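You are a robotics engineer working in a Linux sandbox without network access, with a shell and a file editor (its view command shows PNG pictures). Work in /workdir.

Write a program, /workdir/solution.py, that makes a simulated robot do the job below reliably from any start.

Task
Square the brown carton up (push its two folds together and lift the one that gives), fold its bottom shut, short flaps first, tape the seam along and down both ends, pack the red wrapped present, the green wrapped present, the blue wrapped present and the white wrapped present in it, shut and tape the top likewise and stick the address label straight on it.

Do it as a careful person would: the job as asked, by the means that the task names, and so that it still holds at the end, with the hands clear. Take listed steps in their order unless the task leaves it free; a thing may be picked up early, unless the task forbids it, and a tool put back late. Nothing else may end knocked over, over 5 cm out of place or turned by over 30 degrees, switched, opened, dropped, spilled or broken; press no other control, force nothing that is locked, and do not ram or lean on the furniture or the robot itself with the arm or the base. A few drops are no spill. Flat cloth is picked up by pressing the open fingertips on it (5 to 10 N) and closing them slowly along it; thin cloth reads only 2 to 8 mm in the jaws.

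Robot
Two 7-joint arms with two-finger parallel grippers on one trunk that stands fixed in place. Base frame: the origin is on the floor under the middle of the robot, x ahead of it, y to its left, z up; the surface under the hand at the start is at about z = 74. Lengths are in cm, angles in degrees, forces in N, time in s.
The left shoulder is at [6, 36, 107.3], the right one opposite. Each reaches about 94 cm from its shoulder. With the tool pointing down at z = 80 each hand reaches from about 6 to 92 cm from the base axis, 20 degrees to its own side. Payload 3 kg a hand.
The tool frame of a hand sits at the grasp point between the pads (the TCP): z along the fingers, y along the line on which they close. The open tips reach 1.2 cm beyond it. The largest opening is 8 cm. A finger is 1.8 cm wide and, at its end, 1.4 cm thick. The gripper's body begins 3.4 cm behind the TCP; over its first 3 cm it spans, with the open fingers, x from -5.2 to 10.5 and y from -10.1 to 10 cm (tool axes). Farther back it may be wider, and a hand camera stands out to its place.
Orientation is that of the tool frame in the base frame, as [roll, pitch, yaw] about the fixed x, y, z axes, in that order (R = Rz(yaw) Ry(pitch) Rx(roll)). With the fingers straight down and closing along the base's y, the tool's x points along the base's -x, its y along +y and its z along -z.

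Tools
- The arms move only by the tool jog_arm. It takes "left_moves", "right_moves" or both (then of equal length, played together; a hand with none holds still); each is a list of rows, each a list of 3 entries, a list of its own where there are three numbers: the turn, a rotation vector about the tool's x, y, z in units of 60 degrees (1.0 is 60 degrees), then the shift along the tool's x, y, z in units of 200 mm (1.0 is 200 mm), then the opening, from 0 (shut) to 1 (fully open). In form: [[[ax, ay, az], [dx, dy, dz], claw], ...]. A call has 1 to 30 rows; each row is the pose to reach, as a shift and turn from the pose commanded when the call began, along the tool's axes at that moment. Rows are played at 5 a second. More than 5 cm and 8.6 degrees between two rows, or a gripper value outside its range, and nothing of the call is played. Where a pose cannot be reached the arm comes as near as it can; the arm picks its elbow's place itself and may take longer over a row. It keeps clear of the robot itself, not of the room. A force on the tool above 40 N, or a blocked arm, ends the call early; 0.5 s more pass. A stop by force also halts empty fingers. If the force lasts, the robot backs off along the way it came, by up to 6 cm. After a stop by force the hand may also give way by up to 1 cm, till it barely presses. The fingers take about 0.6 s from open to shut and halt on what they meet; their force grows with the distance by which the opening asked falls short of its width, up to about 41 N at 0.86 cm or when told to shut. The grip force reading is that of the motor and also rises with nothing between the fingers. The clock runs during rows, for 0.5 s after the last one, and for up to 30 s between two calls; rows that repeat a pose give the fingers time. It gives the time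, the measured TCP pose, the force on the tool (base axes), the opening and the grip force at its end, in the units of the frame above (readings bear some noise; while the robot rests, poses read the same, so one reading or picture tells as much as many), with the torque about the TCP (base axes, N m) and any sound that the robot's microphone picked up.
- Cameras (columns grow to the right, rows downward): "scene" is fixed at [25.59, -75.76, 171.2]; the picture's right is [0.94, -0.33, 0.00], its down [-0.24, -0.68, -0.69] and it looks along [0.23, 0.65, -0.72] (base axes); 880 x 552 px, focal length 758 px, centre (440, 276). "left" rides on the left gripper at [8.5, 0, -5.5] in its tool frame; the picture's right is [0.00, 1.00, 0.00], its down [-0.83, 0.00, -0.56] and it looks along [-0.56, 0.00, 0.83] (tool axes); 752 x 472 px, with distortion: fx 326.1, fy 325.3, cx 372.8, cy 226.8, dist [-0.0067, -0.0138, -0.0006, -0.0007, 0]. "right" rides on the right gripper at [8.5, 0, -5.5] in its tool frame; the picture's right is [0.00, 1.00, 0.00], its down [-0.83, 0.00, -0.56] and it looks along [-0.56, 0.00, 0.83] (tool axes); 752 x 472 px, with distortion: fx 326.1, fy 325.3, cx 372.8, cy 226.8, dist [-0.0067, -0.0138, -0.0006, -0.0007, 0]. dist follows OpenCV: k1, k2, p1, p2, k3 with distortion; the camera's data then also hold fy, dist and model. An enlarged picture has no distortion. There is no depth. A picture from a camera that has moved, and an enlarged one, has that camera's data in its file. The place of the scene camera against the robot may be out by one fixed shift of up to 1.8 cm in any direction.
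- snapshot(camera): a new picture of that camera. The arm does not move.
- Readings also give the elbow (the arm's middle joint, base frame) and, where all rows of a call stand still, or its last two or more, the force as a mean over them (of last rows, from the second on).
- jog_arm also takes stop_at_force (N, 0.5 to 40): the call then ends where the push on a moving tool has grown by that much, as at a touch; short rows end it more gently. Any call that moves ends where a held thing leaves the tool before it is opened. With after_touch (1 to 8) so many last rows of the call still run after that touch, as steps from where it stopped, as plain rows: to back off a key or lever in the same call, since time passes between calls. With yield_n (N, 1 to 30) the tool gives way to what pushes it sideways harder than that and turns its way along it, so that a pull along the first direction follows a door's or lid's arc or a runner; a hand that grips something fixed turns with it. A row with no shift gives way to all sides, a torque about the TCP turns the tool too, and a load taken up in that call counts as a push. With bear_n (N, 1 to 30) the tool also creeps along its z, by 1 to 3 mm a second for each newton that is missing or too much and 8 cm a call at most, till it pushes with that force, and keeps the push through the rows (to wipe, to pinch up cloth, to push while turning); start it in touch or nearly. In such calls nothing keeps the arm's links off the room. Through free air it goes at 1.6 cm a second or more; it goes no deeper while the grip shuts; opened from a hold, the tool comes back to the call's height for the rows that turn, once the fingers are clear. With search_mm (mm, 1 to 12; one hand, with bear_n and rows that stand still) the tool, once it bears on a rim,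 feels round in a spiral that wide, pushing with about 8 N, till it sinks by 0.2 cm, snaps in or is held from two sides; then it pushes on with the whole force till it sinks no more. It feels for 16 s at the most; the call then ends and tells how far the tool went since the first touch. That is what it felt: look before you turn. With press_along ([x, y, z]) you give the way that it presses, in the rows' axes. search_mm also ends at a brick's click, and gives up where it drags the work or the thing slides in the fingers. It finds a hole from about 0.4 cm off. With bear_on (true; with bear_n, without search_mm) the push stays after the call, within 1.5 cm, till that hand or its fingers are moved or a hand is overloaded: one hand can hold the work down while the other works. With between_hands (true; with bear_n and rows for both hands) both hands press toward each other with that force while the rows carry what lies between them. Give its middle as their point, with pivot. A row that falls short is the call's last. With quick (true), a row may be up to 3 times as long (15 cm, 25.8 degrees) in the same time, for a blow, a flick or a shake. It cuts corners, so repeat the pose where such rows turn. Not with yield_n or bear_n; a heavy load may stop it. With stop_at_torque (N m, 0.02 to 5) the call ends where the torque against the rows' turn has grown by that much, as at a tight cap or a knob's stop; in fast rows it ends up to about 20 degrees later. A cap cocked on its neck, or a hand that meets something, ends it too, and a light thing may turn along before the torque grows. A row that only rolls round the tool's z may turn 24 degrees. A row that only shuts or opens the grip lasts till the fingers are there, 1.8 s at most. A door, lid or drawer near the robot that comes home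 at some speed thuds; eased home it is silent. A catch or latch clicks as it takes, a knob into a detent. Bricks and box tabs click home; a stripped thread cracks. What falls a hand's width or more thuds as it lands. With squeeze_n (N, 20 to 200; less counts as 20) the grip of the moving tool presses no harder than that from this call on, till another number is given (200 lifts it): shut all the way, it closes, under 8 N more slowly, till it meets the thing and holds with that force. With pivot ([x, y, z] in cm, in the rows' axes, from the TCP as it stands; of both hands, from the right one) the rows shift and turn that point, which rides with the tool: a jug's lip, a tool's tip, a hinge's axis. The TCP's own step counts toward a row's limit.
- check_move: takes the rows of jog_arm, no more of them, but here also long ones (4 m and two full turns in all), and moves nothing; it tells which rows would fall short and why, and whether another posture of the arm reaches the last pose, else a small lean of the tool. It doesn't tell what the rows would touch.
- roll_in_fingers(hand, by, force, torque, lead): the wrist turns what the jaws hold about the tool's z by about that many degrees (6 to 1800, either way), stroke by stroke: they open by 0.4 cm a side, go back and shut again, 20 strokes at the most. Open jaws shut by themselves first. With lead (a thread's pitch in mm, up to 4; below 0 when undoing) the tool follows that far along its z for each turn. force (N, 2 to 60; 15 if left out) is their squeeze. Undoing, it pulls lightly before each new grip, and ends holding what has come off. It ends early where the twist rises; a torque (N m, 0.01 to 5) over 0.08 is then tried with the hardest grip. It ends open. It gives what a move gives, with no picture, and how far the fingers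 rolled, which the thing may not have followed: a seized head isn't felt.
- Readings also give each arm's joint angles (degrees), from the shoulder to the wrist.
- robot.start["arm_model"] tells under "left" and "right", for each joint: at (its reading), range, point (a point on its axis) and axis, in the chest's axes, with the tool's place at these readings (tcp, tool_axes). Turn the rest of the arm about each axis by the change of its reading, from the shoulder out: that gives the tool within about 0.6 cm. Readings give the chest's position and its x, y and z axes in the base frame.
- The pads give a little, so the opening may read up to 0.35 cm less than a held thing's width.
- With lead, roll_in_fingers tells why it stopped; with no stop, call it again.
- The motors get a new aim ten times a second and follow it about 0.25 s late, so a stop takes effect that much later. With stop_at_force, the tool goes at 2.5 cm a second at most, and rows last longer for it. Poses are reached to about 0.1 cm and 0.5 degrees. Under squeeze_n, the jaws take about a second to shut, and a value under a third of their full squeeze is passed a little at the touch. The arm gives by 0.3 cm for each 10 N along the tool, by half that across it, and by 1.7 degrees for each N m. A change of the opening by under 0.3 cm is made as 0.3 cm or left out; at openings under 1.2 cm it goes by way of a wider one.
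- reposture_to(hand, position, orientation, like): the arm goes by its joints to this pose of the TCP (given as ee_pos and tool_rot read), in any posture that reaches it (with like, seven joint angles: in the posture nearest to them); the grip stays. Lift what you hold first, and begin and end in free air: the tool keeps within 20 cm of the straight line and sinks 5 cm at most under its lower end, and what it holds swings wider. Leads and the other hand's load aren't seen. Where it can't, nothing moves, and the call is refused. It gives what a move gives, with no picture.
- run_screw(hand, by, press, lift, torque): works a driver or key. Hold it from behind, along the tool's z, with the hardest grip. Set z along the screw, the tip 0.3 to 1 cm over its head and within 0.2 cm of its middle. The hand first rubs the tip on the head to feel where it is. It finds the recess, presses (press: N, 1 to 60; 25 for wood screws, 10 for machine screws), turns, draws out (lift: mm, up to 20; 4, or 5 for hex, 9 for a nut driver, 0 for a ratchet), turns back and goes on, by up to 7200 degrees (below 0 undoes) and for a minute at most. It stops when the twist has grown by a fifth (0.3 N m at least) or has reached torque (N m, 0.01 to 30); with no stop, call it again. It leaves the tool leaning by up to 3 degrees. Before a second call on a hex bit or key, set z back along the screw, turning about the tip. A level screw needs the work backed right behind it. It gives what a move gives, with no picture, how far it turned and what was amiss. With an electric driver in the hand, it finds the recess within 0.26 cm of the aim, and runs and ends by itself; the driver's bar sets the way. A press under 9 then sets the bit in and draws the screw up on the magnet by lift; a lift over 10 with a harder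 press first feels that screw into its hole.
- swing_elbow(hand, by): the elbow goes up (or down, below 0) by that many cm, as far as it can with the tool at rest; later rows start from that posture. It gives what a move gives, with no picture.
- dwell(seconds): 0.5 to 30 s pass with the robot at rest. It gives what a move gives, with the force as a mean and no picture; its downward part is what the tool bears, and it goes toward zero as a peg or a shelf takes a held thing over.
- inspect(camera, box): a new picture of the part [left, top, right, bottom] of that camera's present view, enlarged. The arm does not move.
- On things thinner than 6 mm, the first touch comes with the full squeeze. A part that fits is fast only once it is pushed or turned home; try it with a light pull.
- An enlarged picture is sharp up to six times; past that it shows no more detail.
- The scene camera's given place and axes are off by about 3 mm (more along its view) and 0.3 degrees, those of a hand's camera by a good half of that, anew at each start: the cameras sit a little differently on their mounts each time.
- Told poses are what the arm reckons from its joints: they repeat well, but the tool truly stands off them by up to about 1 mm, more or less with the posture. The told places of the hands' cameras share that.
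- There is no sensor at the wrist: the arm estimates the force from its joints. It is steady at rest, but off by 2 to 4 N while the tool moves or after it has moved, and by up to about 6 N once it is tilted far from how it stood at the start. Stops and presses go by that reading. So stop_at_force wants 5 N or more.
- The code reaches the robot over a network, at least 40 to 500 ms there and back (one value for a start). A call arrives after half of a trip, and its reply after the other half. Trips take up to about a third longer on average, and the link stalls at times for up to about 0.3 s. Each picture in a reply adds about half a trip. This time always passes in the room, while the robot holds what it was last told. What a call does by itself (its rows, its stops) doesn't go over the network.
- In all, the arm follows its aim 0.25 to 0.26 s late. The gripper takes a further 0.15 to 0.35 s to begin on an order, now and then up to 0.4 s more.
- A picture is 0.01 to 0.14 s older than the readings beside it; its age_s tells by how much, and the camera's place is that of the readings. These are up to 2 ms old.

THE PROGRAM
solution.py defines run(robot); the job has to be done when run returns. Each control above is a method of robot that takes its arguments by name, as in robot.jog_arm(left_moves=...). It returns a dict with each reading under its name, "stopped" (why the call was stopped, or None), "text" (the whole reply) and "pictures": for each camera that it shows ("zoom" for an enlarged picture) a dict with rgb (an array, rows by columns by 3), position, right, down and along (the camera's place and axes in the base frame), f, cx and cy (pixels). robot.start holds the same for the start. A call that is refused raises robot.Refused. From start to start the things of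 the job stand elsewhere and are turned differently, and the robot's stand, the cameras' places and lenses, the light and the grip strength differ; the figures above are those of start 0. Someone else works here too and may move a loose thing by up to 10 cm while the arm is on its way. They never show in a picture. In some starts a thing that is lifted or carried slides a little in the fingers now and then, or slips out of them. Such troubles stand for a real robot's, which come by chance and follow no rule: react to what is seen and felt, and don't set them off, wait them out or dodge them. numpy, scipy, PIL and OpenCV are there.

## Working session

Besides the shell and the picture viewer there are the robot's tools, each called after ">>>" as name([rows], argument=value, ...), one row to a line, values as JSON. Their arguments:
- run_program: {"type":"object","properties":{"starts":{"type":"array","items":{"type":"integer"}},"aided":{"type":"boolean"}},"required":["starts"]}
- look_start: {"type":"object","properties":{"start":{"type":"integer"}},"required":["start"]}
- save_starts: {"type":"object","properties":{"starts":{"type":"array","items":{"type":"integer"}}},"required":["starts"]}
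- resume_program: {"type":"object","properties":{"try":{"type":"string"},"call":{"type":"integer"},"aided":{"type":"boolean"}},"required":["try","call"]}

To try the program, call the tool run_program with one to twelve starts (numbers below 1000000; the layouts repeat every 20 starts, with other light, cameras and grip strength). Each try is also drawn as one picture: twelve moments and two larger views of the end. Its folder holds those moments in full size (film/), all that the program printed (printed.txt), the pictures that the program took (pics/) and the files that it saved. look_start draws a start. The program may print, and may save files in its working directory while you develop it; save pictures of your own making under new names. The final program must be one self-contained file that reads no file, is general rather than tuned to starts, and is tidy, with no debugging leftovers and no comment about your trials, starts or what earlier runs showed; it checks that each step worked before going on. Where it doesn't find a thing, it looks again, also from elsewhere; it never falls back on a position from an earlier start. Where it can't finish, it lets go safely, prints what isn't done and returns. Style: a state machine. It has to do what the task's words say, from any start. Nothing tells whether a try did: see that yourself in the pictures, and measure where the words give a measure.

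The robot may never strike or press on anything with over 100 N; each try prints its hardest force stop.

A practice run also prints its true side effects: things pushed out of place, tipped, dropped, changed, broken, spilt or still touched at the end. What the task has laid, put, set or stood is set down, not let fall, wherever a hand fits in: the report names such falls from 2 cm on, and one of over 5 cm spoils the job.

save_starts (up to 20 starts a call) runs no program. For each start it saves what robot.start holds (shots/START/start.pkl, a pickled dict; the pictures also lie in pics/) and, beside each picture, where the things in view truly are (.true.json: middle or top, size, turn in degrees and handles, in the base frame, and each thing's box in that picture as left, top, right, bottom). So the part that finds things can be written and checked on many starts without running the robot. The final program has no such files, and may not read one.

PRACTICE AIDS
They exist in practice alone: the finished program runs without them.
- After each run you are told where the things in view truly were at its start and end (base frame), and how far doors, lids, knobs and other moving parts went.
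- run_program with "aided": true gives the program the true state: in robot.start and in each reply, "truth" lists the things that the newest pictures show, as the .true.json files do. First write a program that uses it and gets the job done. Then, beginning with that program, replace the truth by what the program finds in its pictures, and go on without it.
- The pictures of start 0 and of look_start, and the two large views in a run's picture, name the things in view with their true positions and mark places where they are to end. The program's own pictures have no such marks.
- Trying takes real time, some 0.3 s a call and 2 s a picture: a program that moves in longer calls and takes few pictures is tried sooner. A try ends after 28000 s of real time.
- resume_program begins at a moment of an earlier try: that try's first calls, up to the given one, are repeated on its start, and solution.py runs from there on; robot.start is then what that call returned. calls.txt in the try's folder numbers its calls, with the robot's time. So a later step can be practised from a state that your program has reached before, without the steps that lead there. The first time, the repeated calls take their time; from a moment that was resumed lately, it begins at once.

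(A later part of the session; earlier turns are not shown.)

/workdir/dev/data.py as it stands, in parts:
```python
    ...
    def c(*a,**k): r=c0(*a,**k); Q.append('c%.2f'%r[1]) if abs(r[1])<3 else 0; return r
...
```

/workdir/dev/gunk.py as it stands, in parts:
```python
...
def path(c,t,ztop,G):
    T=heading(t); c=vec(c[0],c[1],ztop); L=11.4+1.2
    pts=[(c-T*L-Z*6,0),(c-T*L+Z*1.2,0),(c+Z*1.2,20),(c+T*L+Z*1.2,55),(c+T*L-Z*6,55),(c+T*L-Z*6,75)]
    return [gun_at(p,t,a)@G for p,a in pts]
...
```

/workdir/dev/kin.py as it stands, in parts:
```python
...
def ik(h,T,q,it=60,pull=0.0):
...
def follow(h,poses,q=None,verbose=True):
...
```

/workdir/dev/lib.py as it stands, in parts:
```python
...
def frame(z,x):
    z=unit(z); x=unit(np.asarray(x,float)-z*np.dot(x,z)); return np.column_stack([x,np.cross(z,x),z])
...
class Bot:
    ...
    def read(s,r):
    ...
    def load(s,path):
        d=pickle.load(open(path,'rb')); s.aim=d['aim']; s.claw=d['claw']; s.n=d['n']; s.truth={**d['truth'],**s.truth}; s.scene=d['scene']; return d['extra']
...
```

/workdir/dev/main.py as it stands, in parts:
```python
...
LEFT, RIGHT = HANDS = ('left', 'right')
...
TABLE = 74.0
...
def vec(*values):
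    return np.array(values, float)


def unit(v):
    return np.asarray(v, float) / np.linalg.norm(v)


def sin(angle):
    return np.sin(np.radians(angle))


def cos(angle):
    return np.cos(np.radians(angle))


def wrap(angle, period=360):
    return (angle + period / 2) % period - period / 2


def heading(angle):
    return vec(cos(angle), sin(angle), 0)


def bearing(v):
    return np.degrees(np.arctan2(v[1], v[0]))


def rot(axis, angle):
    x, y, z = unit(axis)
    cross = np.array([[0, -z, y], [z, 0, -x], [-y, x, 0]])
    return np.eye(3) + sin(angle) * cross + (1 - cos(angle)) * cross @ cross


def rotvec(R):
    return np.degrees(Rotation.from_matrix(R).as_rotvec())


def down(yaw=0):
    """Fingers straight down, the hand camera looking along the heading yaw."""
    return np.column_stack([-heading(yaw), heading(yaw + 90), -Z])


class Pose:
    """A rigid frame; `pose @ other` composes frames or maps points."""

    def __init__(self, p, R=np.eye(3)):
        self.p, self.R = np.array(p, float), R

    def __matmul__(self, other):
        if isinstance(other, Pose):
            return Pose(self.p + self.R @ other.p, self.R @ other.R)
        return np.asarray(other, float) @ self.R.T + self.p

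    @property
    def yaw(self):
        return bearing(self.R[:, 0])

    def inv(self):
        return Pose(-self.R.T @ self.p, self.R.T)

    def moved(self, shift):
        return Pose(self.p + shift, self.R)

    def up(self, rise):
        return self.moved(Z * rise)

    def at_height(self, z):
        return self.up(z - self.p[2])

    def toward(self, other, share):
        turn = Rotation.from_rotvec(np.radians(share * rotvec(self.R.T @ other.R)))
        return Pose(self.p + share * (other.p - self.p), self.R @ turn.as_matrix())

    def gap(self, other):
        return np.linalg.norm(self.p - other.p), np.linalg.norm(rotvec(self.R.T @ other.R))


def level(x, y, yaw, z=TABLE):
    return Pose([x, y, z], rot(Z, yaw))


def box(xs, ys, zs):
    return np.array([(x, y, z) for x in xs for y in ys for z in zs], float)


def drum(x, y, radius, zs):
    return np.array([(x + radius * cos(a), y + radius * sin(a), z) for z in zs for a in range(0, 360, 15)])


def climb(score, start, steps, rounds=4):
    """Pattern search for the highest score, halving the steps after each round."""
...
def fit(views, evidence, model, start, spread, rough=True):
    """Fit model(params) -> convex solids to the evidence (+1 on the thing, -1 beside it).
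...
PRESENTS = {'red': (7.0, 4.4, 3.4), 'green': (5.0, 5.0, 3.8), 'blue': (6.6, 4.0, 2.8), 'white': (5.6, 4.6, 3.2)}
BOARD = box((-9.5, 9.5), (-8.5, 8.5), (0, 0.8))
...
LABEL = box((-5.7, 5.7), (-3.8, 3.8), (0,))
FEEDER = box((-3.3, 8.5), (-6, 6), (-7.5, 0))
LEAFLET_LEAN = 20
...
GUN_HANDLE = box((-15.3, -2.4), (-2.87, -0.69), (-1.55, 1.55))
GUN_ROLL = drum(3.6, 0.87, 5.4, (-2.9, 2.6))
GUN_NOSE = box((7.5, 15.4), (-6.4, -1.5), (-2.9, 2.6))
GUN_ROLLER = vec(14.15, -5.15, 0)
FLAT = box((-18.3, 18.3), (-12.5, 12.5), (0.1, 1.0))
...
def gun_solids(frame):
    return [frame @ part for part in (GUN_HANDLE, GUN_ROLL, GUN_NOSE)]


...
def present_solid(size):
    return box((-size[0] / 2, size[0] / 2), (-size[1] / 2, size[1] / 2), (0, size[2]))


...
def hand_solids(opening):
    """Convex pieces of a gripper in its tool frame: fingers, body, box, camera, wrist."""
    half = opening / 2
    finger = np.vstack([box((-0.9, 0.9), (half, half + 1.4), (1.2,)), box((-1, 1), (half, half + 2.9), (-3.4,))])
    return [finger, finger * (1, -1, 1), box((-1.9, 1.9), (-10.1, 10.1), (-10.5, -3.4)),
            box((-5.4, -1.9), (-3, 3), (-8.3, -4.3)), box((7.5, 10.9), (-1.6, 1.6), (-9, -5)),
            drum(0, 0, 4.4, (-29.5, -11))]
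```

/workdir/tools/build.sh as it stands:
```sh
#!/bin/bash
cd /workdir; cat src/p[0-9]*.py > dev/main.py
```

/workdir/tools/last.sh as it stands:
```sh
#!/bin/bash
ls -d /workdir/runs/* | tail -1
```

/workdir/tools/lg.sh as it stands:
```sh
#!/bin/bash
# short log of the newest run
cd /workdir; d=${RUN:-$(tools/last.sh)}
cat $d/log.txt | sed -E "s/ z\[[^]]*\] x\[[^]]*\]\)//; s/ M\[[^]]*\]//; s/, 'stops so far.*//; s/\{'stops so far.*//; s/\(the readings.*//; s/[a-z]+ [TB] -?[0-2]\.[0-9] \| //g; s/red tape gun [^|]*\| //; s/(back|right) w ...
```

```bash
cd /workdir
grep -v '^    [lr] ' runs/033_start10/log.txt | grep truth | tail -9 | cut -c1-200; grep truth runs/035_start10/log.txt | head -8| cut -c1-200; cat runs/039_start10/log.txt | cut -c1-220 | head -24; RUN=runs/007_start10 tools/lg.sh | head -30; RUN=runs/008_start10 tools/lg.sh | head -8
```

```text
  [226] truth : back T -63.1 | front T -67.5 | left T -0.7 | right T 1.1 | back wall 92.3 | right wall 87.7 | left wall 87.7 | back B 89.9 | front B 89.9 | left B 89.7 | right B 89.7 | brown carton [5
  [228] truth : red tape gun [63.3, -43.1, 76.9] y9.0 t0 | back T -63.1 | front T -67.5 | left T -0.7 | right T 1.1 | back wall 92.3 | right wall 87.7 | left wall 87.7 | back B 89.9 | front B 89.9 | r
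  [232] truth 0: red tape gun [63.3, -43.1, 76.9] y9.0 t0 | back T -0.9 | front T -0.9 | right T 1.1 | back wall 92.3 | right wall 87.7 | left wall 87.7 | back B 89.9 | front B 89.9 | right B 89.7 | b
  [234] truth 10: red tape gun [63.3, -43.1, 76.9] y9.0 t0 | back T 9.0 | front T 9.5 | left T -0.7 | right T 1.1 | back wall 92.3 | right wall 87.7 | left wall 87.7 | back B 89.9 | front B 89.9 | rig
  [236] truth rest: red tape gun [63.3, -43.1, 76.9] y9.0 t0 | back T -14.9 | front T -14.8 | right T 1.1 | back wall 92.3 | right wall 87.7 | left wall 87.7 | back B 89.9 | front B 89.9 | right B 89.
  [238] truth 30: red tape gun [63.3, -43.1, 76.9] y9.0 t0 | back T 29.2 | front T 28.3 | left T -0.7 | right T 1.1 | back wall 92.3 | right wall 87.7 | left wall 87.7 | back B 89.9 | front B 89.9 | r
  [240] truth rest: red tape gun [63.3, -43.1, 76.9] y9.0 t0 | back T 5.7 | front T 4.4 | left T -0.7 | right T 1.1 | back wall 92.3 | right wall 87.7 | left wall 87.7 | back B 89.9 | front B 89.9 | r
  [242] truth 50: red tape gun [63.3, -43.1, 76.9] y9.0 t0 | back T 49.2 | front T 48.7 | left T -0.7 | right T 1.1 | back wall 92.3 | right wall 87.7 | left wall 87.7 | back B 89.9 | front B 89.9 | r
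  [244] truth rest: red tape gun [63.3, -43.1, 76.9] y9.0 t0 | back T 7.4 | front T 7.6 | left T -0.7 | right T 1.1 | back wall 92.3 | right wall 87.7 | left wall 87.7 | back B 89.9 | front B 89.9 | r
  [249] truth nudge -3: red tape gun [63.3, -43.1, 76.9] y9.0 t0 | back T -5.0 | front T -4.5 | left T -0.7 | right T 1.1 | back wall 92.3 | right wall 87.7 | left wall 87.7 | back B 89.9 | left B 89.
  [252] truth nudge -12: red tape gun [63.3, -43.1, 76.9] y9.0 t0 | back T -7.3 | front T -7.4 | left T -0.7 | right T 1.1 | back wall 92.3 | right wall 87.7 | left wall 87.7 | back B 89.9 | left B 89
  [255] truth nudge -20: red tape gun [63.3, -43.1, 76.9] y9.0 t0 | back T -7.3 | front T -7.4 | left T -0.7 | right T 1.1 | back wall 92.3 | right wall 87.7 | left wall 87.7 | back B 89.9 | left B 89
  [267] truth : red tape gun [63.3, -43.1, 76.9] y9.0 t0 | front T -7.4 | left T -0.7 | right T 1.1 | back wall 92.3 | right wall 87.7 | left wall 87.7 | back B 89.9 | left B 89.7 | brown carton [49.3
  [270] truth start: front T -7.4 | left T -0.7 | right T 1.1 | back wall 92.3 | right wall 87.7 | left wall 87.7 | front B 89.9 | left B 89.7 | brown carton [49.3, -11.3, 79.2] y90.0 t90
  [272] truth 45: red tape gun [63.3, -43.1, 76.9] y9.0 t0 | front T -7.4 | left T 42.4 | right T 42.3 | back wall 92.3 | right wall 87.7 | left wall 87.8 | left B 89.7 | brown carton [49.4, -11.2, 79
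  [274] truth 120: red tape gun [63.3, -43.1, 76.9] y9.0 t0 | front T -7.0 | left T 111.6 | right T 111.3 | back wall 92.3 | right wall 87.7 | left wall 87.7 | left B 89.7 | brown carton [49.4, -11.1,
  [278] truth : red tape gun [63.3, -43.1, 76.9] y9.0 t0 | front T -7.0 | left T 57.2 | right T 57.1 | back wall 92.3 | right wall 87.7 | left wall 87.7 | front B 89.9 | left B 89.7 | brown carton [49
#342 t=579.4  {'stops so far': '1, the hardest at 60 N'}
    l P([68.91, 19.39, 92.41] z[0.64, 0.0, -0.77] x[-0.0, 1.0, 0.0]) err [-0.02, -0.11, -0.01] 0.3 F[-3.3, -0.8, -0.1] M[-0.02, -0.13, -0.05] o4.45 g0.1 q[14, 23, -6, 117, -86, 4, 5]
    r P([72.28, 1.75, 94.5] z[0.03, 0.73, -0.68] x[-0.03, -0.68, -0.73]) err [-0.08, -0.05, -0.03] 0.1 F[0.8, -1.3, -0.5] M[-0.09, -0.13, 0.02] o6.01 g0.2 q[-4, 45, 36, 89, 33, 37, -93]
#343 t=583.4  {'stops so far': '1, the hardest at 60 N'}
    l P([70.26, 19.48, 82.39] z[0.64, 0.0, -0.77] x[-0.0, 1.0, 0.0]) err [0.03, -0.02, -0.03] 0.3 F[-2.5, -0.5, -0.4] M[0.23, -0.1, -0.05] o4.45 g0.1 q[12, 38, -2, 105, -115, 6, 34]
open {'name': 'address label', 'centre': [75.4, 19.5, 81.5], 'size': [7.6, 11.4, 0.0], 'yaw': -90.0, 'tilt': 0, 'foot_top_z': [81.4, 81.6]} {'name': 'label feeder', 'centre': [78.0, 19.5, 77.7], 'size': [12.0, 11.8, 7.5]
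#346 t=586.2 grip {'stops so far': '1, the hardest at 60 N'}
    l P([70.16, 19.46, 82.97] z[0.65, -0.0, -0.76] x[-0.0, 1.0, -0.0]) err [-0.07, -0.04, 0.55] 0.6 F[-10.1, 1.4, 7.9] M[0.15, -0.42, -0.18] o0.7 g17.5 q[11, 37, -1, 106, -117, 6, 36]
shut {'name': 'address label', 'centre': [75.5, 19.5, 82.2], 'size': [7.6, 11.4, 0.0], 'yaw': -90.0, 'tilt': 0, 'foot_top_z': [81.5, 82.8]} {'name': 'label feeder', 'centre': [78.0, 19.5, 77.7], 'size': [12.0, 11.8, 7.5]
#349 t=588.4  {'stops so far': '1, the hardest at 60 N'}
    l P([70.37, 19.63, 84.92] z[0.71, 0.0, -0.71] x[-0.01, 1.0, -0.0]) err [0.02, 0.13, 0.07] 0.3 F[-3.5, 1.4, -1.5] M[0.02, -0.26, -0.01] o0.04 g34.3 q[9, 34, 2, 107, -126, 10, 43]
2.5 {'name': 'address label', 'centre': [75.5, 19.6, 83.2], 'size': [7.6, 11.4, 0.0], 'yaw': -90.0, 'tilt': 10, 'foot_top_z': [81.5, 84.9]} {'name': 'label feeder', 'centre': [78.0, 19.5, 77.7], 'size': [12.0, 11.8, 7.5]
#352 t=591.0  {'stops so far': '1, the hardest at 60 N'}
    l P([71.3, 19.49, 88.28] z[0.77, -0.0, -0.64] x[0.0, 1.0, 0.0]) err [0.02, -0.01, 0.01] 0.2 F[-3.0, 2.2, -1.8] M[-0.03, -0.22, -0.25] o0.04 g33.2 q[7, 31, 5, 108, -132, 14, 48]
6 {'name': 'address label', 'centre': [75.9, 19.5, 84.9], 'size': [7.6, 11.4, 0.0], 'yaw': -90.0, 'tilt': 38, 'foot_top_z': [81.5, 88.3]} {'name': 'label feeder', 'centre': [78.0, 19.5, 77.7], 'size': [12.0, 11.8, 7.5], 
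#355 t=593.7  {'stops so far': '1, the hardest at 60 N'}
    l P([71.82, 19.53, 94.3] z[0.77, -0.0, -0.64] x[0.0, 1.0, 0.0]) err [0.04, 0.03, 0.03] 0.2 F[-1.1, -1.2, -1.0] M[0.19, -0.03, 0.13] o0.04 g34.2 q[10, 25, 0, 110, -118, 9, 35]
12 {'name': 'address label', 'centre': [75.6, 19.5, 90.0], 'size': [7.6, 11.4, 0.0], 'yaw': -90.0, 'tilt': 51, 'foot_top_z': [85.8, 94.3]} {'name': 'label feeder', 'centre': [78.0, 19.5, 77.7], 'size': [12.0, 11.8, 7.5],
#358 t=595.7  {'stops so far': '1, the hardest at 60 N'}
    l P([69.54, 19.48, 96.95] z[0.94, 0.0, -0.34] x[-0.0, 1.0, 0.0]) err [-0.03, -0.02, 0.04] 0.2 F[-2.0, -1.3, -2.2] M[0.07, -0.09, 0.05] o0.04 g33.7 q[6, 17, 10, 122, -150, 33, 66]
15 {'name': 'address label', 'centre': [74.4, 19.5, 94.0], 'size': [7.6, 11.4, 0.0], 'yaw': -90.0, 'tilt': 35, 'foot_top_z': [91.1, 97.0]} {'name': 'label feeder', 'centre': [78.0, 19.5, 77.7], 'size': [12.0, 11.8, 7.5],
SAVED x call 360
#4 t=9.1  {'stopped': 'stopped in row 12 (right hand): the force on the tool changed by as much as was asked; the commanded pose now '}
    r P([61.49,-32.53,75.42] err [-0.01,-1.13,0.02] 0.2 F[3.0,-0.9,-0.2] o4.06 g0.2 q[4,35,0,123,-1,22,-86]
    l P([61.71,6.21,75.37] err [0.21,0.81,-0.03] 0.5 F[-1.0,13.1,1.9] o4.02 g0.4 q[16,44,12,106,-17,32,-51]
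    r P([61.54,-32.56,75.42] err [0.05,-0.63,0.0] 0.2 F[2.7,-14.6,0.2] o4.02 g0.1 q[4,35,0,123,-1,22,-85]
SAVED a call 5
    l P([61.67,6.24,76.38] err [0.17,0.87,-0.17] 0.6 F[1.3,12.4,-1.3] o4.02 g0.6 q[16,43,12,106,-17,33,-51]
  [9] truth 3: left wall 2.0 | C [61.6,-5.6,74.9] y-90.0 t2
    l P([61.68,6.12,77.95] err [0.18,0.88,-0.13] 0.7 F[-0.1,12.7,0.7] o4.02 g0.5 q[16,41,13,107,-16,35,-51]
  [11] truth 7: left wall 2.0 | C [61.6,-5.7,76.0] y-90.0 t4
    l P([61.74,5.75,80.62] err [0.24,1.0,-0.1] 0.7 F[-1.2,16.9,0.6] o4.02 g0.6 q[15,38,14,107,-15,37,-51]
  [13] truth 14: left wall 2.0 | C [61.6,-6.0,77.8] y-90.0 t8
    l P([61.73,4.63,83.67] err [0.23,0.83,0.03] 0.6 F[-1.0,15.3,4.3] o4.02 g0.1 q[15,35,15,106,-14,41,-51]
  [15] truth 22: left wall 23.7 | C [61.6,-6.4,78.3] y-90.0 t22
    l P([61.79,2.17,88.29] err [0.29,0.75,0.27] 0.5 F[-2.6,14.5,8.3] o4.02 g0.2 q[16,32,17,103,-13,46,-51]
  [17] truth 35: left wall 37.5 | C [61.6,-7.6,80.6] y-90.0 t36
SAVED b call 17
[61.77930954  1.27439737 87.78216592] [ 61.47625861 -31.79353441  74.85372905]
[0.27930954 0.52062388 0.03941448] [-0.02374139 -0.09353441  0.50372905]
    l P([61.86,3.04,87.31] err [0.08,0.22,-0.03] 0.3 F[-1.0,2.6,0.5] o4.02 g0.7 q[8,32,22,109,-5,36,-60]
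    r P([61.53,-31.47,81.48] err [0.05,-0.11,-0.05] 0.2 F[1.2,-3.1,-3.2] o4.06 g0.2 q[-8,27,12,126,10,28,-97]
  [19] truth (60,25,10): left wall 57.6 | C [61.6,-7.3,80.3] y-90.0 t32
    l P([61.83,-0.92,91.41] err [0.05,0.1,0.01] 0.3 F[-1.7,1.3,0.6] o4.02 g0.4 q[3,31,30,108,4,34,-65]
    r P([61.5,-29.4,84.66] err [0.02,-0.1,0.0] 0.4 F[2.9,-2.1,-3.9] o4.06 g0.0 q[-17,24,21,125,22,33,-107]
  [21] truth (90,40,20): left wall 90.3 | C [61.6,-9.4,82.4] y-90.0 t48
```

```bash
cd /workdir; python3 - <<'E'
s=open('src/p1_geom.py').read()
a=s.index('class Pose'); b=s.index('    def gap')
s=s[:a]+'''class Pose:
    """A rigid frame, for a hand also with an opening. `pose @ other` maps poses, points or lists of them."""

    def __init__(self, p, R=np.eye(3), opening=None):
        self.p, self.R, self.opening = np.array(p, float), R, opening

    def __matmul__(self, other):
        if isinstance(other, list):
            return [self @ item for item in other]
        if isinstance(other, Pose):
            return Pose(self.p + self.R @ other.p, self.R @ other.R, other.opening)
        return np.asarray(other, float) @ self.R.T + self.p

    @property
    def yaw(self):
        return bearing(self.R[:, 0])

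    def inv(self):
        return Pose(-self.R.T @ self.p, self.R.T)

    def jaws(self, opening):
        return Pose(self.p, self.R, opening)

    def moved(self, shift):
        return Pose(self.p + shift, self.R, self.opening)

    def up(self, rise):
        return self.moved(Z * rise)

    def at_height(self, z):
        return self.up(z - self.p[2])

    def toward(self, other, share):
        turn = Rotation.from_rotvec(np.radians(share * rotvec(self.R.T @ other.R)))
        return Pose(self.p + share * (other.p - self.p), self.R @ turn.as_matrix())

'''+s[b:]
open('src/p1_geom.py','w').write(s)
E
cat > src/p4_carton.py <<'E'


# ---------------------------------------------------------------- the carton
# Its frame lies in the middle of the upper short creases, x along the long walls. Flap angles count inward
# from upright. Side +1 is the long flap at +y, end +1 the short flap at +x.

HALF_LENGTH, HALF_WIDTH, SKIN, FLAP = 11.2, 7.7, 0.2, 7.5
LONG_CREASE, LID = 0.35, 0.6
ON_FLAPS, ON_BOTTOM = TABLE + 17.3, TABLE + 9.95


class Carton:
    """The standing carton: its frame, its shear and the angles of its upper flaps."""

    def __init__(self, frame, shear=0, long=(0, 0), short=(0, 0)):
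        self.frame, self.shear = frame, shear
        self.long, self.short = dict(zip((1, -1), long)), dict(zip((1, -1), short))

    @classmethod
    def of(cls, params, z):
        return cls(level(*params[:3], z), params[3], params[4:6], params[6:8])

    def params(self):
        return vec(*self.frame.p[:2], self.frame.yaw, self.shear, *self.long.values(), *self.short.values())

    def solids(self):
        across = heading(90 - self.shear)
        body = box((-HALF_LENGTH - SKIN, HALF_LENGTH + SKIN), (-HALF_WIDTH - SKIN, HALF_WIDTH + SKIN),
                   (TABLE - self.frame.p[2], LONG_CREASE)) @ np.array([X, across, Z])
        solids = [body]
        for sign in (1, -1):
            solids.append(flap_solid(sign * HALF_WIDTH * across + LONG_CREASE * Z, -sign * X, 11, self.long[sign]))
            solids.append(flap_solid(sign * HALF_LENGTH * X, sign * across, 7.3, self.short[sign]))
        return self.frame @ solids

    def shows(self, views):
        """This guess fitted to the pictures, and how well it matches."""
        z = self.frame.p[2]
        placed, _ = fit(views, cardboard, lambda p: Carton.of(p, z).solids(), self.params(), (3, 3, 8, 0, 0, 0, 0, 0))
        params, match = fit(views, cardboard, lambda p: Carton.of(p, z).solids(), placed,
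                            (0.5, 0.5, 2, 4, 6, 6, 6, 6))
        return Carton.of(params, z), match


def flap_solid(crease, axis, half_width, angle):
    turn = rot(axis, -angle)
    axes = np.array([axis, turn @ np.cross(Z, axis), turn @ Z])
    return crease + box((-half_width, half_width), (-SKIN, SKIN), (0, FLAP)) @ axes


def lying_solid(x, y, yaw, corner):
    """The carton as a tube on its front wall, opened to this corner angle; x, y is that wall's middle."""
    lean = 2 * HALF_WIDTH * vec(cos(corner), 0, sin(corner))
    wall = box((-HALF_LENGTH - 0.1, HALF_LENGTH + 0.1), (-12.5, 12.5), (0,))
    return level(x, y, yaw) @ np.vstack([wall, wall + lean + 2 * SKIN * Z])


def find_lying_carton(views, flat):
    """(x, y, yaw, corner angle) of the opened tube that was this flat carton."""
    start = (*(flat @ vec(-7.5, 0, 0))[:2], flat.yaw, 65)
    params, match = fit(views, cardboard, lambda p: [lying_solid(*p)], start, (3, 3, 8, 12))
    return params if match > 0.6 and params[3] > 35 else None
E
cat > src/p5_poses.py <<'E'


# ---------------------------------------------------------------- hand poses

TIP = vec(0, 0, 1.2)
TIP_EDGE = vec(0.9, 0, 1.2)
CAMERA = Pose([8.5, 0, -5.5], np.column_stack([(0, 1, 0), (-0.8268, 0, -0.5625), (-0.5625, 0, 0.8268)]))
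SIGN = {LEFT: 1, RIGHT: -1}


def tool(point, R, opening=None, offset=TIP):
    """The hand pose that puts its fingertips (or another point of it) there."""
    return Pose(np.asarray(point, float) - R @ offset, R, opening)


def aim_camera(position, target, up):
    along = unit(np.subtract(target, position))
    downward = unit(along * (up @ along) - up)
    return Pose(position, np.column_stack([np.cross(downward, along), downward, along])) @ CAMERA.inv()


def overlook(sign, centre, z, yaw=65):
    """Fingers down beside the centre, on the left (+1) or right, the camera looking across it."""
    return Pose([*(centre[:2] - 13 * heading(-sign * yaw)[:2]), z], down(-sign * yaw), 8)


# In the flat carton's frame; sign +1 is the fold beside the short panel, the one that gives.

FLAT_HALF, FLAT_CREASE = 18.5, vec(3.5, 0, 0.35)
FOLD_CONTACT = vec(-0.9, 0, 0.5)


def beside_fold(sign, gap, z=1.4):
    return Pose([-sign * (FLAT_HALF + 0.9 + gap), 0, z], down(90 - 90 * sign), 4)


def fold_lifted(angle, preload):
    return beside_fold(1, -preload).moved(22 * vec(1 - cos(angle), 0, sin(angle)))


def folds_opened(sign, corner, roll, tilt):
    """At a fold while the tube, opened to this corner angle, rolls on its lower crease."""
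    if sign > 0:
        point = vec(-22 * cos(corner - roll) - 0.5, 0, 22 * sin(corner - roll))
    else:
        point = vec(15 * cos(roll) + 0.1, 0, 15 * sin(roll) + 0.5)
    return tool(FLAT_CREASE + point, rot(Y, -sign * tilt) @ down(90 - 90 * sign), 4, FOLD_CONTACT)


# In the standing carton's frame.

def against_flap(angle, radius, tilt, half_width, face):
    """(inward, up) from the crease of a fingertip that touches a flap's outer (+1) or inner (-1) face."""
    normal, corner = vec(cos(angle), -sin(angle)), half_width * vec(cos(tilt), sin(tilt))
    on_flap = radius * vec(sin(angle), cos(angle)) - (face + 1) * SKIN * normal
    return on_flap - face * corner * np.clip(3 * normal @ corner, -1, 1)


def at_short(end, inward, z):
    """Shut fingers over a short flap; the long flap passes between them and the camera."""
    return tool([end * (11 - inward), 3.7, z], rot(Y, 35 * end) @ down(-90), 0)


def push_short(end, angle):
    return at_short(end, *against_flap(angle, np.interp(angle, (90, 120), (4.5, 4)), 35, 1.4, 1))


def at_long(side, inward, z, tilt):
    return tool([0, side * (7.5 - inward), z + LONG_CREASE], rot(X, -side * tilt) @ down(-90 * side), 0)


def push_long_in(side, angle):
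    return at_long(side, *against_flap(angle, np.interp(angle, (-20, 0), (7, 6.5)), 35, 0.9, 1), 35)


def push_long_out(side, angle):
    return at_long(side, *against_flap(angle, 6, 10, 0.9, -1), 10)


def on_long_flap(angle, radius):
    """(distance from the seam, height) of a point on a long flap's outer face."""
    return (HALF_WIDTH - radius * sin(angle) + SKIN * cos(angle),
            LONG_CREASE + radius * cos(angle) + SKIN * sin(angle))


def pinch_right_flap(angle):
    return Pose([0, -HALF_WIDTH + 5.5 * sin(angle), 5.9], down(0), 4)


def press_short_flaps(z):
    return tool([0, 4.3, z], down(-90), 8)


def on_right_edge(angle, rise):
    """Shut fingertips on the free edge of the right long flap."""
    y, z = on_long_flap(angle, FLAP)
    return tool([6.5, -y, z + rise], rot(X, np.interp(angle, (0, 32), (20, 30))) @ down(90), 0)


def sweep_left_flap(angle, rise=0, outward=0):
    """One open finger behind the left long flap; from about 40 degrees on the other covers the right flap."""
    y, z = on_long_flap(angle, 6)
    opening = np.clip(2 * y, 4.5, 8)
    return tool([-6, max(y - opening / 2, 0) + outward, z + rise], rot(Y, -15) @ down(0), opening, TIP_EDGE)


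def hold_beside_tape(rise):
    return tool([5, 4.5, LID + rise], rot(X, -25) @ down(-90), 5, TIP_EDGE)


GUN_GRIP = Pose([-5, -1.77, 0], down(0))


def gun_on_lid(x, rise, tilt):
    """The gun's frame with its roller's axis at x on the seam, the handle tilted toward -x."""
    return tool([x, 0, LID + rise], rot(Y, -tilt) @ np.column_stack([-Z, X, -Y]), offset=GUN_ROLLER)


FLIP_GRIP_Z, FLIP_Z = TABLE + 11.2, TABLE + 18.5


def squeeze_wall(side, z, turn, gap):
    """Open fingertips on a long wall of a carton turned about its cross axis; z counts from the frame."""
    tilt = 15 * cos(turn)
    point = [0, side * (HALF_WIDTH + SKIN + gap + 0.9 * abs(sin(tilt))), 0]
    return Pose([0, 0, z], rot(Y, turn)) @ tool(point, rot(X, -side * (90 - tilt)) @ down(-90 * side), 8)


def lay_label(angle, opening=0, back=0):
    """Holding the label's near end while the rest, standing on its far end, is tipped to this angle."""
    bend = [5.2 - 7.6 * cos(angle), 3.6, LID + 7.6 * sin(angle)]
    return tool(bend, rot(Y, -38 - 12 * angle / 57) @ down(-90), opening, TIP + (2.4 + back) * Z)


def at_label(inward, rise, pitch, opening):
    """In the label's frame, with the fingertips this far past its free end."""
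    return tool([LABEL[0, 0] + inward, 0, rise], rot(Y, pitch - 90) @ down(-90), opening)


def leaning(yaw, lean):
    """Like down(yaw), with the hand leaning away from its camera."""
    return down(yaw) @ rot(Y, lean)
E
tools/build.sh; cat > /tmp/k.py <<'E'
import sys,time; sys.path.insert(0,'/workdir/dev')
import kin, lib, numpy as np
from main import *
L=lambda P: lib.Pose(P.p,P.R)
def start(h,c,H):
    P=overlook(SIGN[h],c,112); q=kin.ik(h,L(P),[0,10,20 if h==LEFT else 0,115,0,55,-50 if h==LEFT else -65],it=100)[0]; return q
def paths(K):
    top=K.at_height
    tape=[gun_on_lid(*a)@GUN_GRIP for a in ((14.5,8,0),(12,-5,0),(12,1,0),(2,1,0),(-6,1,20),(-11.4,1,40),(-12,-5,52),(-12,-5,36),(-16,-5,30))]
    return {'tapeB':(RIGHT,[Pose([K.p[0],-40,108],down(0))]+top(ON_FLAPS)@tape),'tapeT':(RIGHT,[Pose([K.p[0],-40,105],down(0))]+top(ON_BOTTOM)@tape),
     **{'flip'+h[0]:(h,top(0)@[squeeze_wall(SIGN[h],z,t,g) for z,t,g in ((100,0,4),(85,0,0),(92.5,0,0),(92.5,60,0),(92.5,120,0),(92.5,180,0),(80.7,180,0),(100,180,8))]) for h in HANDS},
     'sweep':(LEFT,top(ON_BOTTOM)@[press_short_flaps(0),sweep_left_flap(0,6),sweep_left_flap(90),hold_beside_tape(8),hold_beside_tape(0)]),
     'edge':(RIGHT,top(ON_BOTTOM)@[on_right_edge(0,0),on_right_edge(90,0),push_long_in(-1,-70)]),
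     'lay':(LEFT,top(ON_BOTTOM)@[lay_label(57),lay_label(0,1,3)])}
for x in (40,45,50,56,62,68):
  for H in (10,25,40,55):
    K=level(x,-10,H); o=[]
    for n,(h,ps) in paths(K).items():
        q,w=kin.follow(h,[L(p) for p in ps],start(h,K.p,H),verbose=False)
        sh=vec(6,36*SIGN[h],107.3); d=[np.linalg.norm(p@vec(0,0,-21)-sh) for p in ps]
        o.append('%s %s%2.0f d%2.0f-%2.0f'%(n,'!' if w[0]>.2 or w[1]>1 else ' ',w[2],min(d),max(d)))
    print(x,H,' | '.join(o),flush=True)
E
time python3 /tmp/k.py
```

```text
40 10 tapeB ! 0 d14-57 | tapeT ! 0 d18-56 | flipl   9 d29-39 | flipr  13 d39-44 | sweep  22 d49-53 | edge  20 d39-45 | lay  33 d48-48
40 25 tapeB   2 d21-62 | tapeT   3 d24-61 | flipl   3 d22-36 | flipr  19 d46-51 | sweep  17 d46-56 | edge  22 d46-49 | lay  37 d53-53
40 40 tapeB  11 d30-66 | tapeT  12 d32-65 | flipl ! 0 d20-35 | flipr  22 d53-58 | sweep  14 d44-59 | edge  23 d51-53 | lay  40 d58-58
40 55 tapeB  20 d38-69 | tapeT  18 d39-68 | flipl ! 0 d25-37 | flipr  23 d59-65 | sweep  18 d43-62 | edge  23 d53-58 | lay  42 d62-63
45 10 tapeB ! 0 d19-62 | tapeT ! 0 d22-61 | flipl  17 d34-43 | flipr  21 d44-49 | sweep  25 d53-57 | edge  28 d44-50 | lay  39 d50-50
45 25 tapeB   3 d26-67 | tapeT   6 d29-66 | flipl   8 d26-39 | flipr  26 d51-56 | sweep  19 d50-58 | edge  29 d51-54 | lay  42 d55-55
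45 40 tapeB  19 d34-71 | tapeT  21 d36-70 | flipl ! 0 d23-37 | flipr  29 d58-63 | sweep  19 d48-61 | edge  30 d56-57 | lay  45 d59-60
45 55 tapeB  27 d43-73 | tapeT  25 d43-72 | flipl ! 0 d26-39 | flipr  30 d64-70 | sweep  19 d46-64 | edge  30 d58-63 | lay  47 d64-65
50 10 tapeB ! 0 d24-67 | tapeT   1 d27-66 | flipl  25 d39-47 | flipr  30 d49-53 | sweep  33 d56-60 | edge  35 d49-55 | lay  45 d52-52
50 25 tapeB  11 d31-72 | tapeT  14 d33-71 | flipl  13 d31-42 | flipr  34 d56-60 | sweep  24 d54-61 | edge  36 d56-59 | lay  48 d57-57
50 40 tapeB  28 d39-75 | tapeT  29 d41-74 | flipl ! 0 d26-40 | flipr  36 d63-68 | sweep  24 d51-64 | edge  37 d60-62 | lay  52 d61-62
50 55 tapeB  35 d48-78 | tapeT  33 d48-77 | flipl ! 0 d28-41 | flipr  35 d69-75 | sweep  22 d50-67 | edge  37 d62-68 | lay  53 d66-67
56 10 tapeB   7 d30-73 | tapeT  11 d32-72 | flipl  36 d44-52 | flipr  41 d55-59 | sweep  41 d60-65 | edge  45 d55-61 | lay  53 d55-56
56 25 tapeB  21 d37-77 | tapeT  24 d39-77 | flipl  19 d36-47 | flipr  44 d62-66 | sweep  31 d59-65 | edge  47 d62-64 | lay  57 d60-60
56 40 tapeB ! 0 d45-81 | tapeT ! 0 d47-80 | flipl ! 0 d31-44 | flipr  37 d69-74 | sweep  23 d56-67 | edge  47 d66-68 | lay  60 d64-65
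56 55 tapeB !12 d54-83 | tapeT ! 0 d54-83 | flipl ! 0 d31-44 | flipr ! 7 d75-81 | sweep  26 d54-70 | edge  47 d68-73 | lay  56 d69-70
62 10 tapeB  17 d36-79 | tapeT  21 d37-78 | flipl  47 d50-58 | flipr  50 d60-65 | sweep  47 d64-69 | edge  57 d61-66 | lay  61 d58-59
62 25 tapeB ! 0 d43-83 | tapeT !12 d44-82 | flipl  26 d42-52 | flipr  40 d68-72 | sweep  37 d64-69 | edge  56 d68-70 | lay  66 d63-63
62 40 tapeB ! 0 d51-87 | tapeT ! 0 d52-86 | flipl ! 0 d36-48 | flipr ! 9 d75-80 | sweep  28 d61-71 | edge  49 d72-74 | lay  60 d68-68
62 55 tapeB ! 0 d60-89 | tapeT ! 8 d59-88 | flipl ! 0 d35-48 | flipr ! 8 d81-87 | sweep  26 d59-74 | edge  32 d73-79 | lay  52 d73-73
68 10 tapeB ! 0 d41-85 | tapeT ! 0 d43-84 | flipl  39 d56-63 | flipr  42 d66-71 | sweep  41 d68-74 | edge  50 d67-72 | lay  65 d62-63
68 25 tapeB ! 0 d49-89 | tapeT ! 6 d50-88 | flipl  15 d48-57 | flipr  27 d74-78 | sweep  42 d69-73 | edge  45 d74-76 | lay  62 d67-67
68 40 tapeB ! 0 d57-92 | tapeT !11 d58-92 | flipl   2 d42-53 | flipr ! 6 d81-86 | sweep  33 d66-75 | edge  28 d77-80 | lay  55 d71-72
68 55 tapeB !10 d65-95 | tapeT ! 0 d65-94 | flipl ! 0 d40-52 | flipr !12 d86-93 | sweep  27 d64-78 | edge ! 0 d79-85 | lay  44 d76-77
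real	0m30.455s
user	0m29.154s
sys	0m0.101s
```

```bash
cd /workdir; cat > src/p6_scene.py <<'E'


# ---------------------------------------------------------------- room to work in

SHOULDER = {LEFT: vec(6, 36, 107.3), RIGHT: vec(6, -36, 107.3)}
EASY_REACH = (36, 73)


def cloud(solids):
    """Points about 1.5 cm apart on the lines between each solid's corners, as far as they are low enough to hit."""
    points = []
    for solid in solids:
        first, second = np.triu_indices(len(solid))
        shares = np.linspace(0, 1, 7)[:, None, None]
        points.append((solid[first] * shares + solid[second] * (1 - shares)).reshape(-1, 3))
    points = np.concatenate(points)
    rim = np.concatenate(solids)
    points = np.vstack([rim, points[np.unique(np.floor(points / 2.5), axis=0, return_index=True)[1]]])
    return points[points[:, 2] < TABLE + 30]


def hand_at(pose):
    return pose @ hand_solids(pose.opening or 0)


class Scene:
    """Where the things around the carton are."""

    def __init__(self):
        self.edge = self.right_end = self.left_end = None
        self.leaflet = self.gun = self.label = self.feeder = self.board = None
        self.presents = {}

    def small_things(self):
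        things = [(self.feeder, FEEDER), (self.label, LABEL), (self.board, BOARD)]
        things += [(self.gun, part) for part in (GUN_HANDLE, GUN_ROLL, GUN_NOSE)]
        things += [(frame, present_solid(PRESENTS[name])) for name, frame in self.presents.items()]
        return [(frame, solid) for frame, solid in things if frame is not None]

    def obstacles(self):
        leaflet = self.leaflet @ Pose([0, 0, 0], rot(Y, LEAFLET_LEAN))
        wall = level(0, self.left_end, 0)
        return self.small_things() + [(leaflet, box((0, 15), (-21, 21), (0, 28.2))),
                                      (wall, box((0, 120), (0, 50), (0, 100)))]

    def clearances(self, points):
        """Distance of the points from each obstacle, below 0 inside it."""
        distances = []
        for frame, solid in self.obstacles():
            local = frame.inv() @ points
            beyond = np.maximum(solid.min(0) - local, local - solid.max(0))
            if solid is GUN_ROLL:
                beyond = np.c_[np.hypot(*(local - solid.mean(0))[:, :2].T) - 5.4, beyond[:, 2]]
            distances.append((np.linalg.norm(np.maximum(beyond, 0), axis=1) + np.minimum(beyond.max(1), 0)).min())
        return np.array(distances)

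    def crowding(self, points):
        return np.sum(np.maximum(2.5 - self.clearances(points), 0) ** 2)

    def best_place(self, poses, solids, yaws, wish):
        """(x, y, yaw) of a level frame in which these (hand, pose) pairs and solids have room and easy reach."""
        points = cloud(solids + [solid for _, pose in poses for solid in hand_at(pose)])
        wrists = np.array([pose @ (-21 * Z) for _, pose in poses])
        shoulders = np.array([SHOULDER[hand] for hand, _ in poses])

        def comfort(p):
            frame = level(*p, 0)
            reach = np.linalg.norm(frame @ wrists - shoulders, axis=1)
            excess = vec((EASY_REACH[0] - reach.min()) / 4, (reach.max() - EASY_REACH[1]) / 3,
                         self.edge + 15 - p[0], yaws[0] - p[2], p[2] - yaws[1])
            detour = np.sum(((p - wish) / (30, 30, 60)) ** 2)
            return -self.crowding(frame @ points) - np.sum(np.maximum(excess, 0) ** 2) - detour
        starts = box(self.edge + np.arange(15, 30, 4), wish[1] + np.arange(-12, 13, 4), np.linspace(*yaws, 4))
        tries = [climb(comfort, start, (2, 2, 4), 3) for start in sorted(starts, key=comfort)[-3:]]
        return max(tries, key=lambda result: result[1])[0]

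    def place_for_squaring(self, flat):
        table = level(0, 0, 0)
        poses = [(hand, pose) for hand, sign in SIGN.items()
                 for pose in table @ [beside_fold(sign, 1), folds_opened(sign, 60, 15, 20)]]
        poses.append((LEFT, level(-1, -17, 90, TABLE + 14) @ Pose([0, 0, 0], rot(Y, -62) @ down(-90))))
        return self.best_place(poses, [table @ FLAT], (-108, -72), vec(*flat.p[:2], wrap(flat.yaw + 90) - 90))

    def place_for_taping(self, z, wish):
        """For the bottom, with the carton on its flaps, there must also be room to turn it over."""
        frame = level(0, 0, 0, z)
        guns = frame @ [gun_on_lid(*at) for at in ((14, -5, 0), (14, 4, 0), (-12, -5, 52), (-15, -5, 30))]
        poses = [(RIGHT, gun @ GUN_GRIP) for gun in guns]
        solids = [solid for gun in guns for solid in gun_solids(gun)] + [drum(0, 0, 14, (TABLE, TABLE + 8))]
        if z == ON_FLAPS:
            set_down = ON_FLAPS + LID - FLIP_GRIP_Z + TABLE
            poses += [(hand, squeeze_wall(sign, height, turn, 1.5)) for hand, sign in SIGN.items()
                      for height, turn in ((FLIP_GRIP_Z, 0), (set_down, 180))]
            solids.append(box((-11, 11), (-15.5, 15.5), (TABLE + 6, TABLE + 10)))
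        return self.best_place(poses, solids, (0, 28 if z == ON_FLAPS else 45), vec(*wish[:2], 15))
E
tools/build.sh; cat > /tmp/pl.py <<'E'
import sys,time,pickle; sys.path.insert(0,'/workdir/dev')
import kin, lib, numpy as np
from main import *
import main
W=pickle.load(open('/workdir/dev/worlds.pkl','rb'))
L=lambda P: lib.Pose(P.p,P.R)
def start(h,c):
    P=overlook(SIGN[h],c,112); return kin.ik(h,L(P),[0,10,20 if h==LEFT else 0,115,0,55,-50 if h==LEFT else -65],it=100)[0]
def chk(h,c,ps):
    q,w=kin.follow(h,[L(p) for p in ps],start(h,c),verbose=False); return '%s%.0f'%('!' if w[0]>.2 or w[1]>1 else '',w[2])
last={}
c0=Scene.crowding
def cr(self,p): last['p']=p; return c0(self,p)
b0=Scene.best_place
def bp(self,poses,solids,yaws,wish):
    p=b0(self,poses,solids,yaws,wish); pts=level(*p,0)@cloud(solids + [solid for _, pose in poses for solid in hand_at(pose)]); c=self.clearances(pts)
    names=['feed','lab','board','gh','groll','gnose']+list(self.presents)+['leaf','wall']
    last['s']='%s c%.1f %s'%(p.round().astype(int).tolist(),c.min(),names[c.argmin()]); return p
Scene.best_place=bp
for n,w in sorted(W.items()):
    t=time.time(); s=Scene(); s.edge,s.right_end,s.left_end=w['tab']; s.leaflet,s.gun,s.label,s.feeder,s.board=w['leaf'],w['gun'],w['lab'],w['lab'],w['board']; s.presents=w['P']
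    for F in [s.leaflet,s.gun,s.label,s.board,*s.presents.values(),w['flat']]: F.opening=None
    f=w['flat']; p=s.place_for_squaring(f); o=['%d e%.0f l%.0f flat%s ->'%(n,s.edge,s.leaflet.p[0],vec(*f.p[:2],f.yaw).round().astype(int).tolist()),last['s']]
    F=level(*p); o.append(chk(LEFT,p,F@[beside_fold(1,0),folds_opened(1,135,78,42),level(-1,-17,90,26)@Pose([0,0,0],rot(Y,-40)@down(-90)),level(-1,-17,90,14)@Pose([0,0,0],rot(Y,-62)@down(-90))]))
    tape=[gun_on_lid(*a)@GUN_GRIP for a in ((14.5,8,0),(12,-5,0),(12,1,0),(2,1,0),(-6,1,20),(-11.4,1,40),(-12,-5,52),(-12,-5,36),(-15,-5,30))]
    for z in (ON_FLAPS,ON_BOTTOM):
        p=s.place_for_taping(z,p); o+=['|',last['s'],chk(RIGHT,p,[Pose([p[0],-40,108],down(0))]+level(*p,z)@tape)]
        if z==ON_FLAPS: o+=[chk(h,p,level(*p,0)@[squeeze_wall(SIGN[h],z,t,g) for z,t,g in ((100,0,4),(85,0,0),(92.5,0,0),(92.5,60,0),(92.5,120,0),(92.5,180,0),(80.7,180,0),(100,180,8))]) for h in HANDS]
    print(*o,'%.0fs'%(time.time()-t),flush=True)
E
python3 /tmp/pl.py
```

```text
0 e34 l80 flat[55, -4, -173] -> [51, -8, -108] c2.5 lab 24 | [52, -8, 28] c2.6 groll 18 13 39 | [52, -10, 26] c4.9 leaf 19 3s
1 e29 l73 flat[52, -10, -99] -> [50, -11, -99] c2.5 red 23 | [52, -15, 28] c2.7 leaf 21 5 37 | [49, -18, 28] c2.6 leaf 20 3s
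2 e34 l82 flat[53, -9, -85] -> [50, -10, -107] c2.5 groll 9 | [61, -2, 0] c2.4 lab 15 49 48 | [51, -8, 28] c4.3 leaf 18 3s
3 e44 l91 flat[69, -1, -87] -> [60, -4, -108] c2.5 gh !0 | [61, -1, 0] c2.8 blue 15 48 47 | [59, 2, 0] c6.7 board 19 3s
4 e34 l82 flat[59, -18, -75] -> [53, -15, -88] c2.4 white 36 | [53, -16, 27] c2.7 groll 22 5 38 | [54, -16, 22] c6.1 leaf 19 3s
5 e34 l79 flat[55, -14, -71] -> [49, -13, -93] c2.4 white 31 | [52, -13, 28] c2.4 groll 20 6 38 | [52, -16, 24] c2.6 leaf 19 3s
6 e29 l76 flat[51, -16, -62] -> [47, -14, -84] c2.8 groll 29 | [52, -15, 28] c2.7 groll 21 4 37 | [52, -16, 25] c2.9 leaf 19 3s
7 e40 l86 flat[62, -9, -116] -> [58, -9, -104] c2.9 lab 34 | [55, -14, 23] c2.5 groll 19 17 41 | [55, -15, 20] c9.3 leaf 19 3s
8 e29 l73 flat[49, -16, -115] -> [56, -12, -79] c1.9 board 33 | [52, -15, 28] c2.5 groll 21 5 37 | [49, -16, 30] c2.5 leaf 20 3s
9 e40 l84 flat[61, -16, -108] -> [61, -14, -103] c2.2 gh 41 | [55, -17, 23] c2.5 groll 20 14 40 | [55, -18, 19] c5.9 leaf 19 3s
10 e39 l85 flat[61, -14, -90] -> [54, -16, -108] c1.8 green 37 | [54, -14, 24] c2.4 groll 19 15 40 | [54, -15, 21] c9.0 leaf 19 3s
11 e30 l76 flat[57, -16, -91] -> [53, -11, -96] c2.5 groll 31 | [53, -13, 28] c2.7 groll 20 7 38 | [52, -15, 25] c2.6 leaf 19 3s
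12 e35 l80 flat[57, -8, -111] -> [53, -8, -104] c2.5 feed 10 | [53, -14, 28] c3.1 leaf 21 6 38 | [50, -13, 30] c2.5 leaf 20 3s
13 e29 l78 flat[51, -2, -63] -> [44, -1, -84] c2.6 board 11 | [51, -2, 28] c2.6 groll 14 9 40 | [48, -3, 33] c4.0 leaf 18 3s
14 e34 l79 flat[58, -13, -65] -> [58, -3, -72] c2.8 groll 30 | [52, -12, 28] c2.5 groll 19 7 38 | [52, -12, 26] c5.7 leaf 19 3s
15 e29 l76 flat[52, -9, -86] -> [45, -8, -75] c0.3 groll 19 | [51, -7, 28] c2.3 groll 16 13 38 | [51, -8, 29] c3.2 leaf 18 3s
16 e29 l78 flat[52, -8, -107] -> [50, -12, -104] c2.5 feed 18 | [53, -14, 28] c2.7 groll 21 5 38 | [53, -14, 25] c4.3 leaf 19 3s
17 e24 l69 flat[46, -13, -79] -> [46, -6, -73] c2.5 board 18 | [51, -13, 28] c2.3 leaf 18 6 36 | [47, -15, 33] c2.9 leaf 20 4s
18 e29 l75 flat[51, -9, -90] -> [48, -6, -92] c2.7 groll 20 | [52, -9, 28] c2.4 groll 18 12 39 | [51, -13, 27] c2.8 leaf 19 3s
19 e30 l75 flat[55, -9, -91] -> [55, -10, -91] c2.6 feed 33 | [51, -19, 28] c2.6 leaf 22 0 35 | [50, -21, 26] c2.5 leaf 21 3s
```

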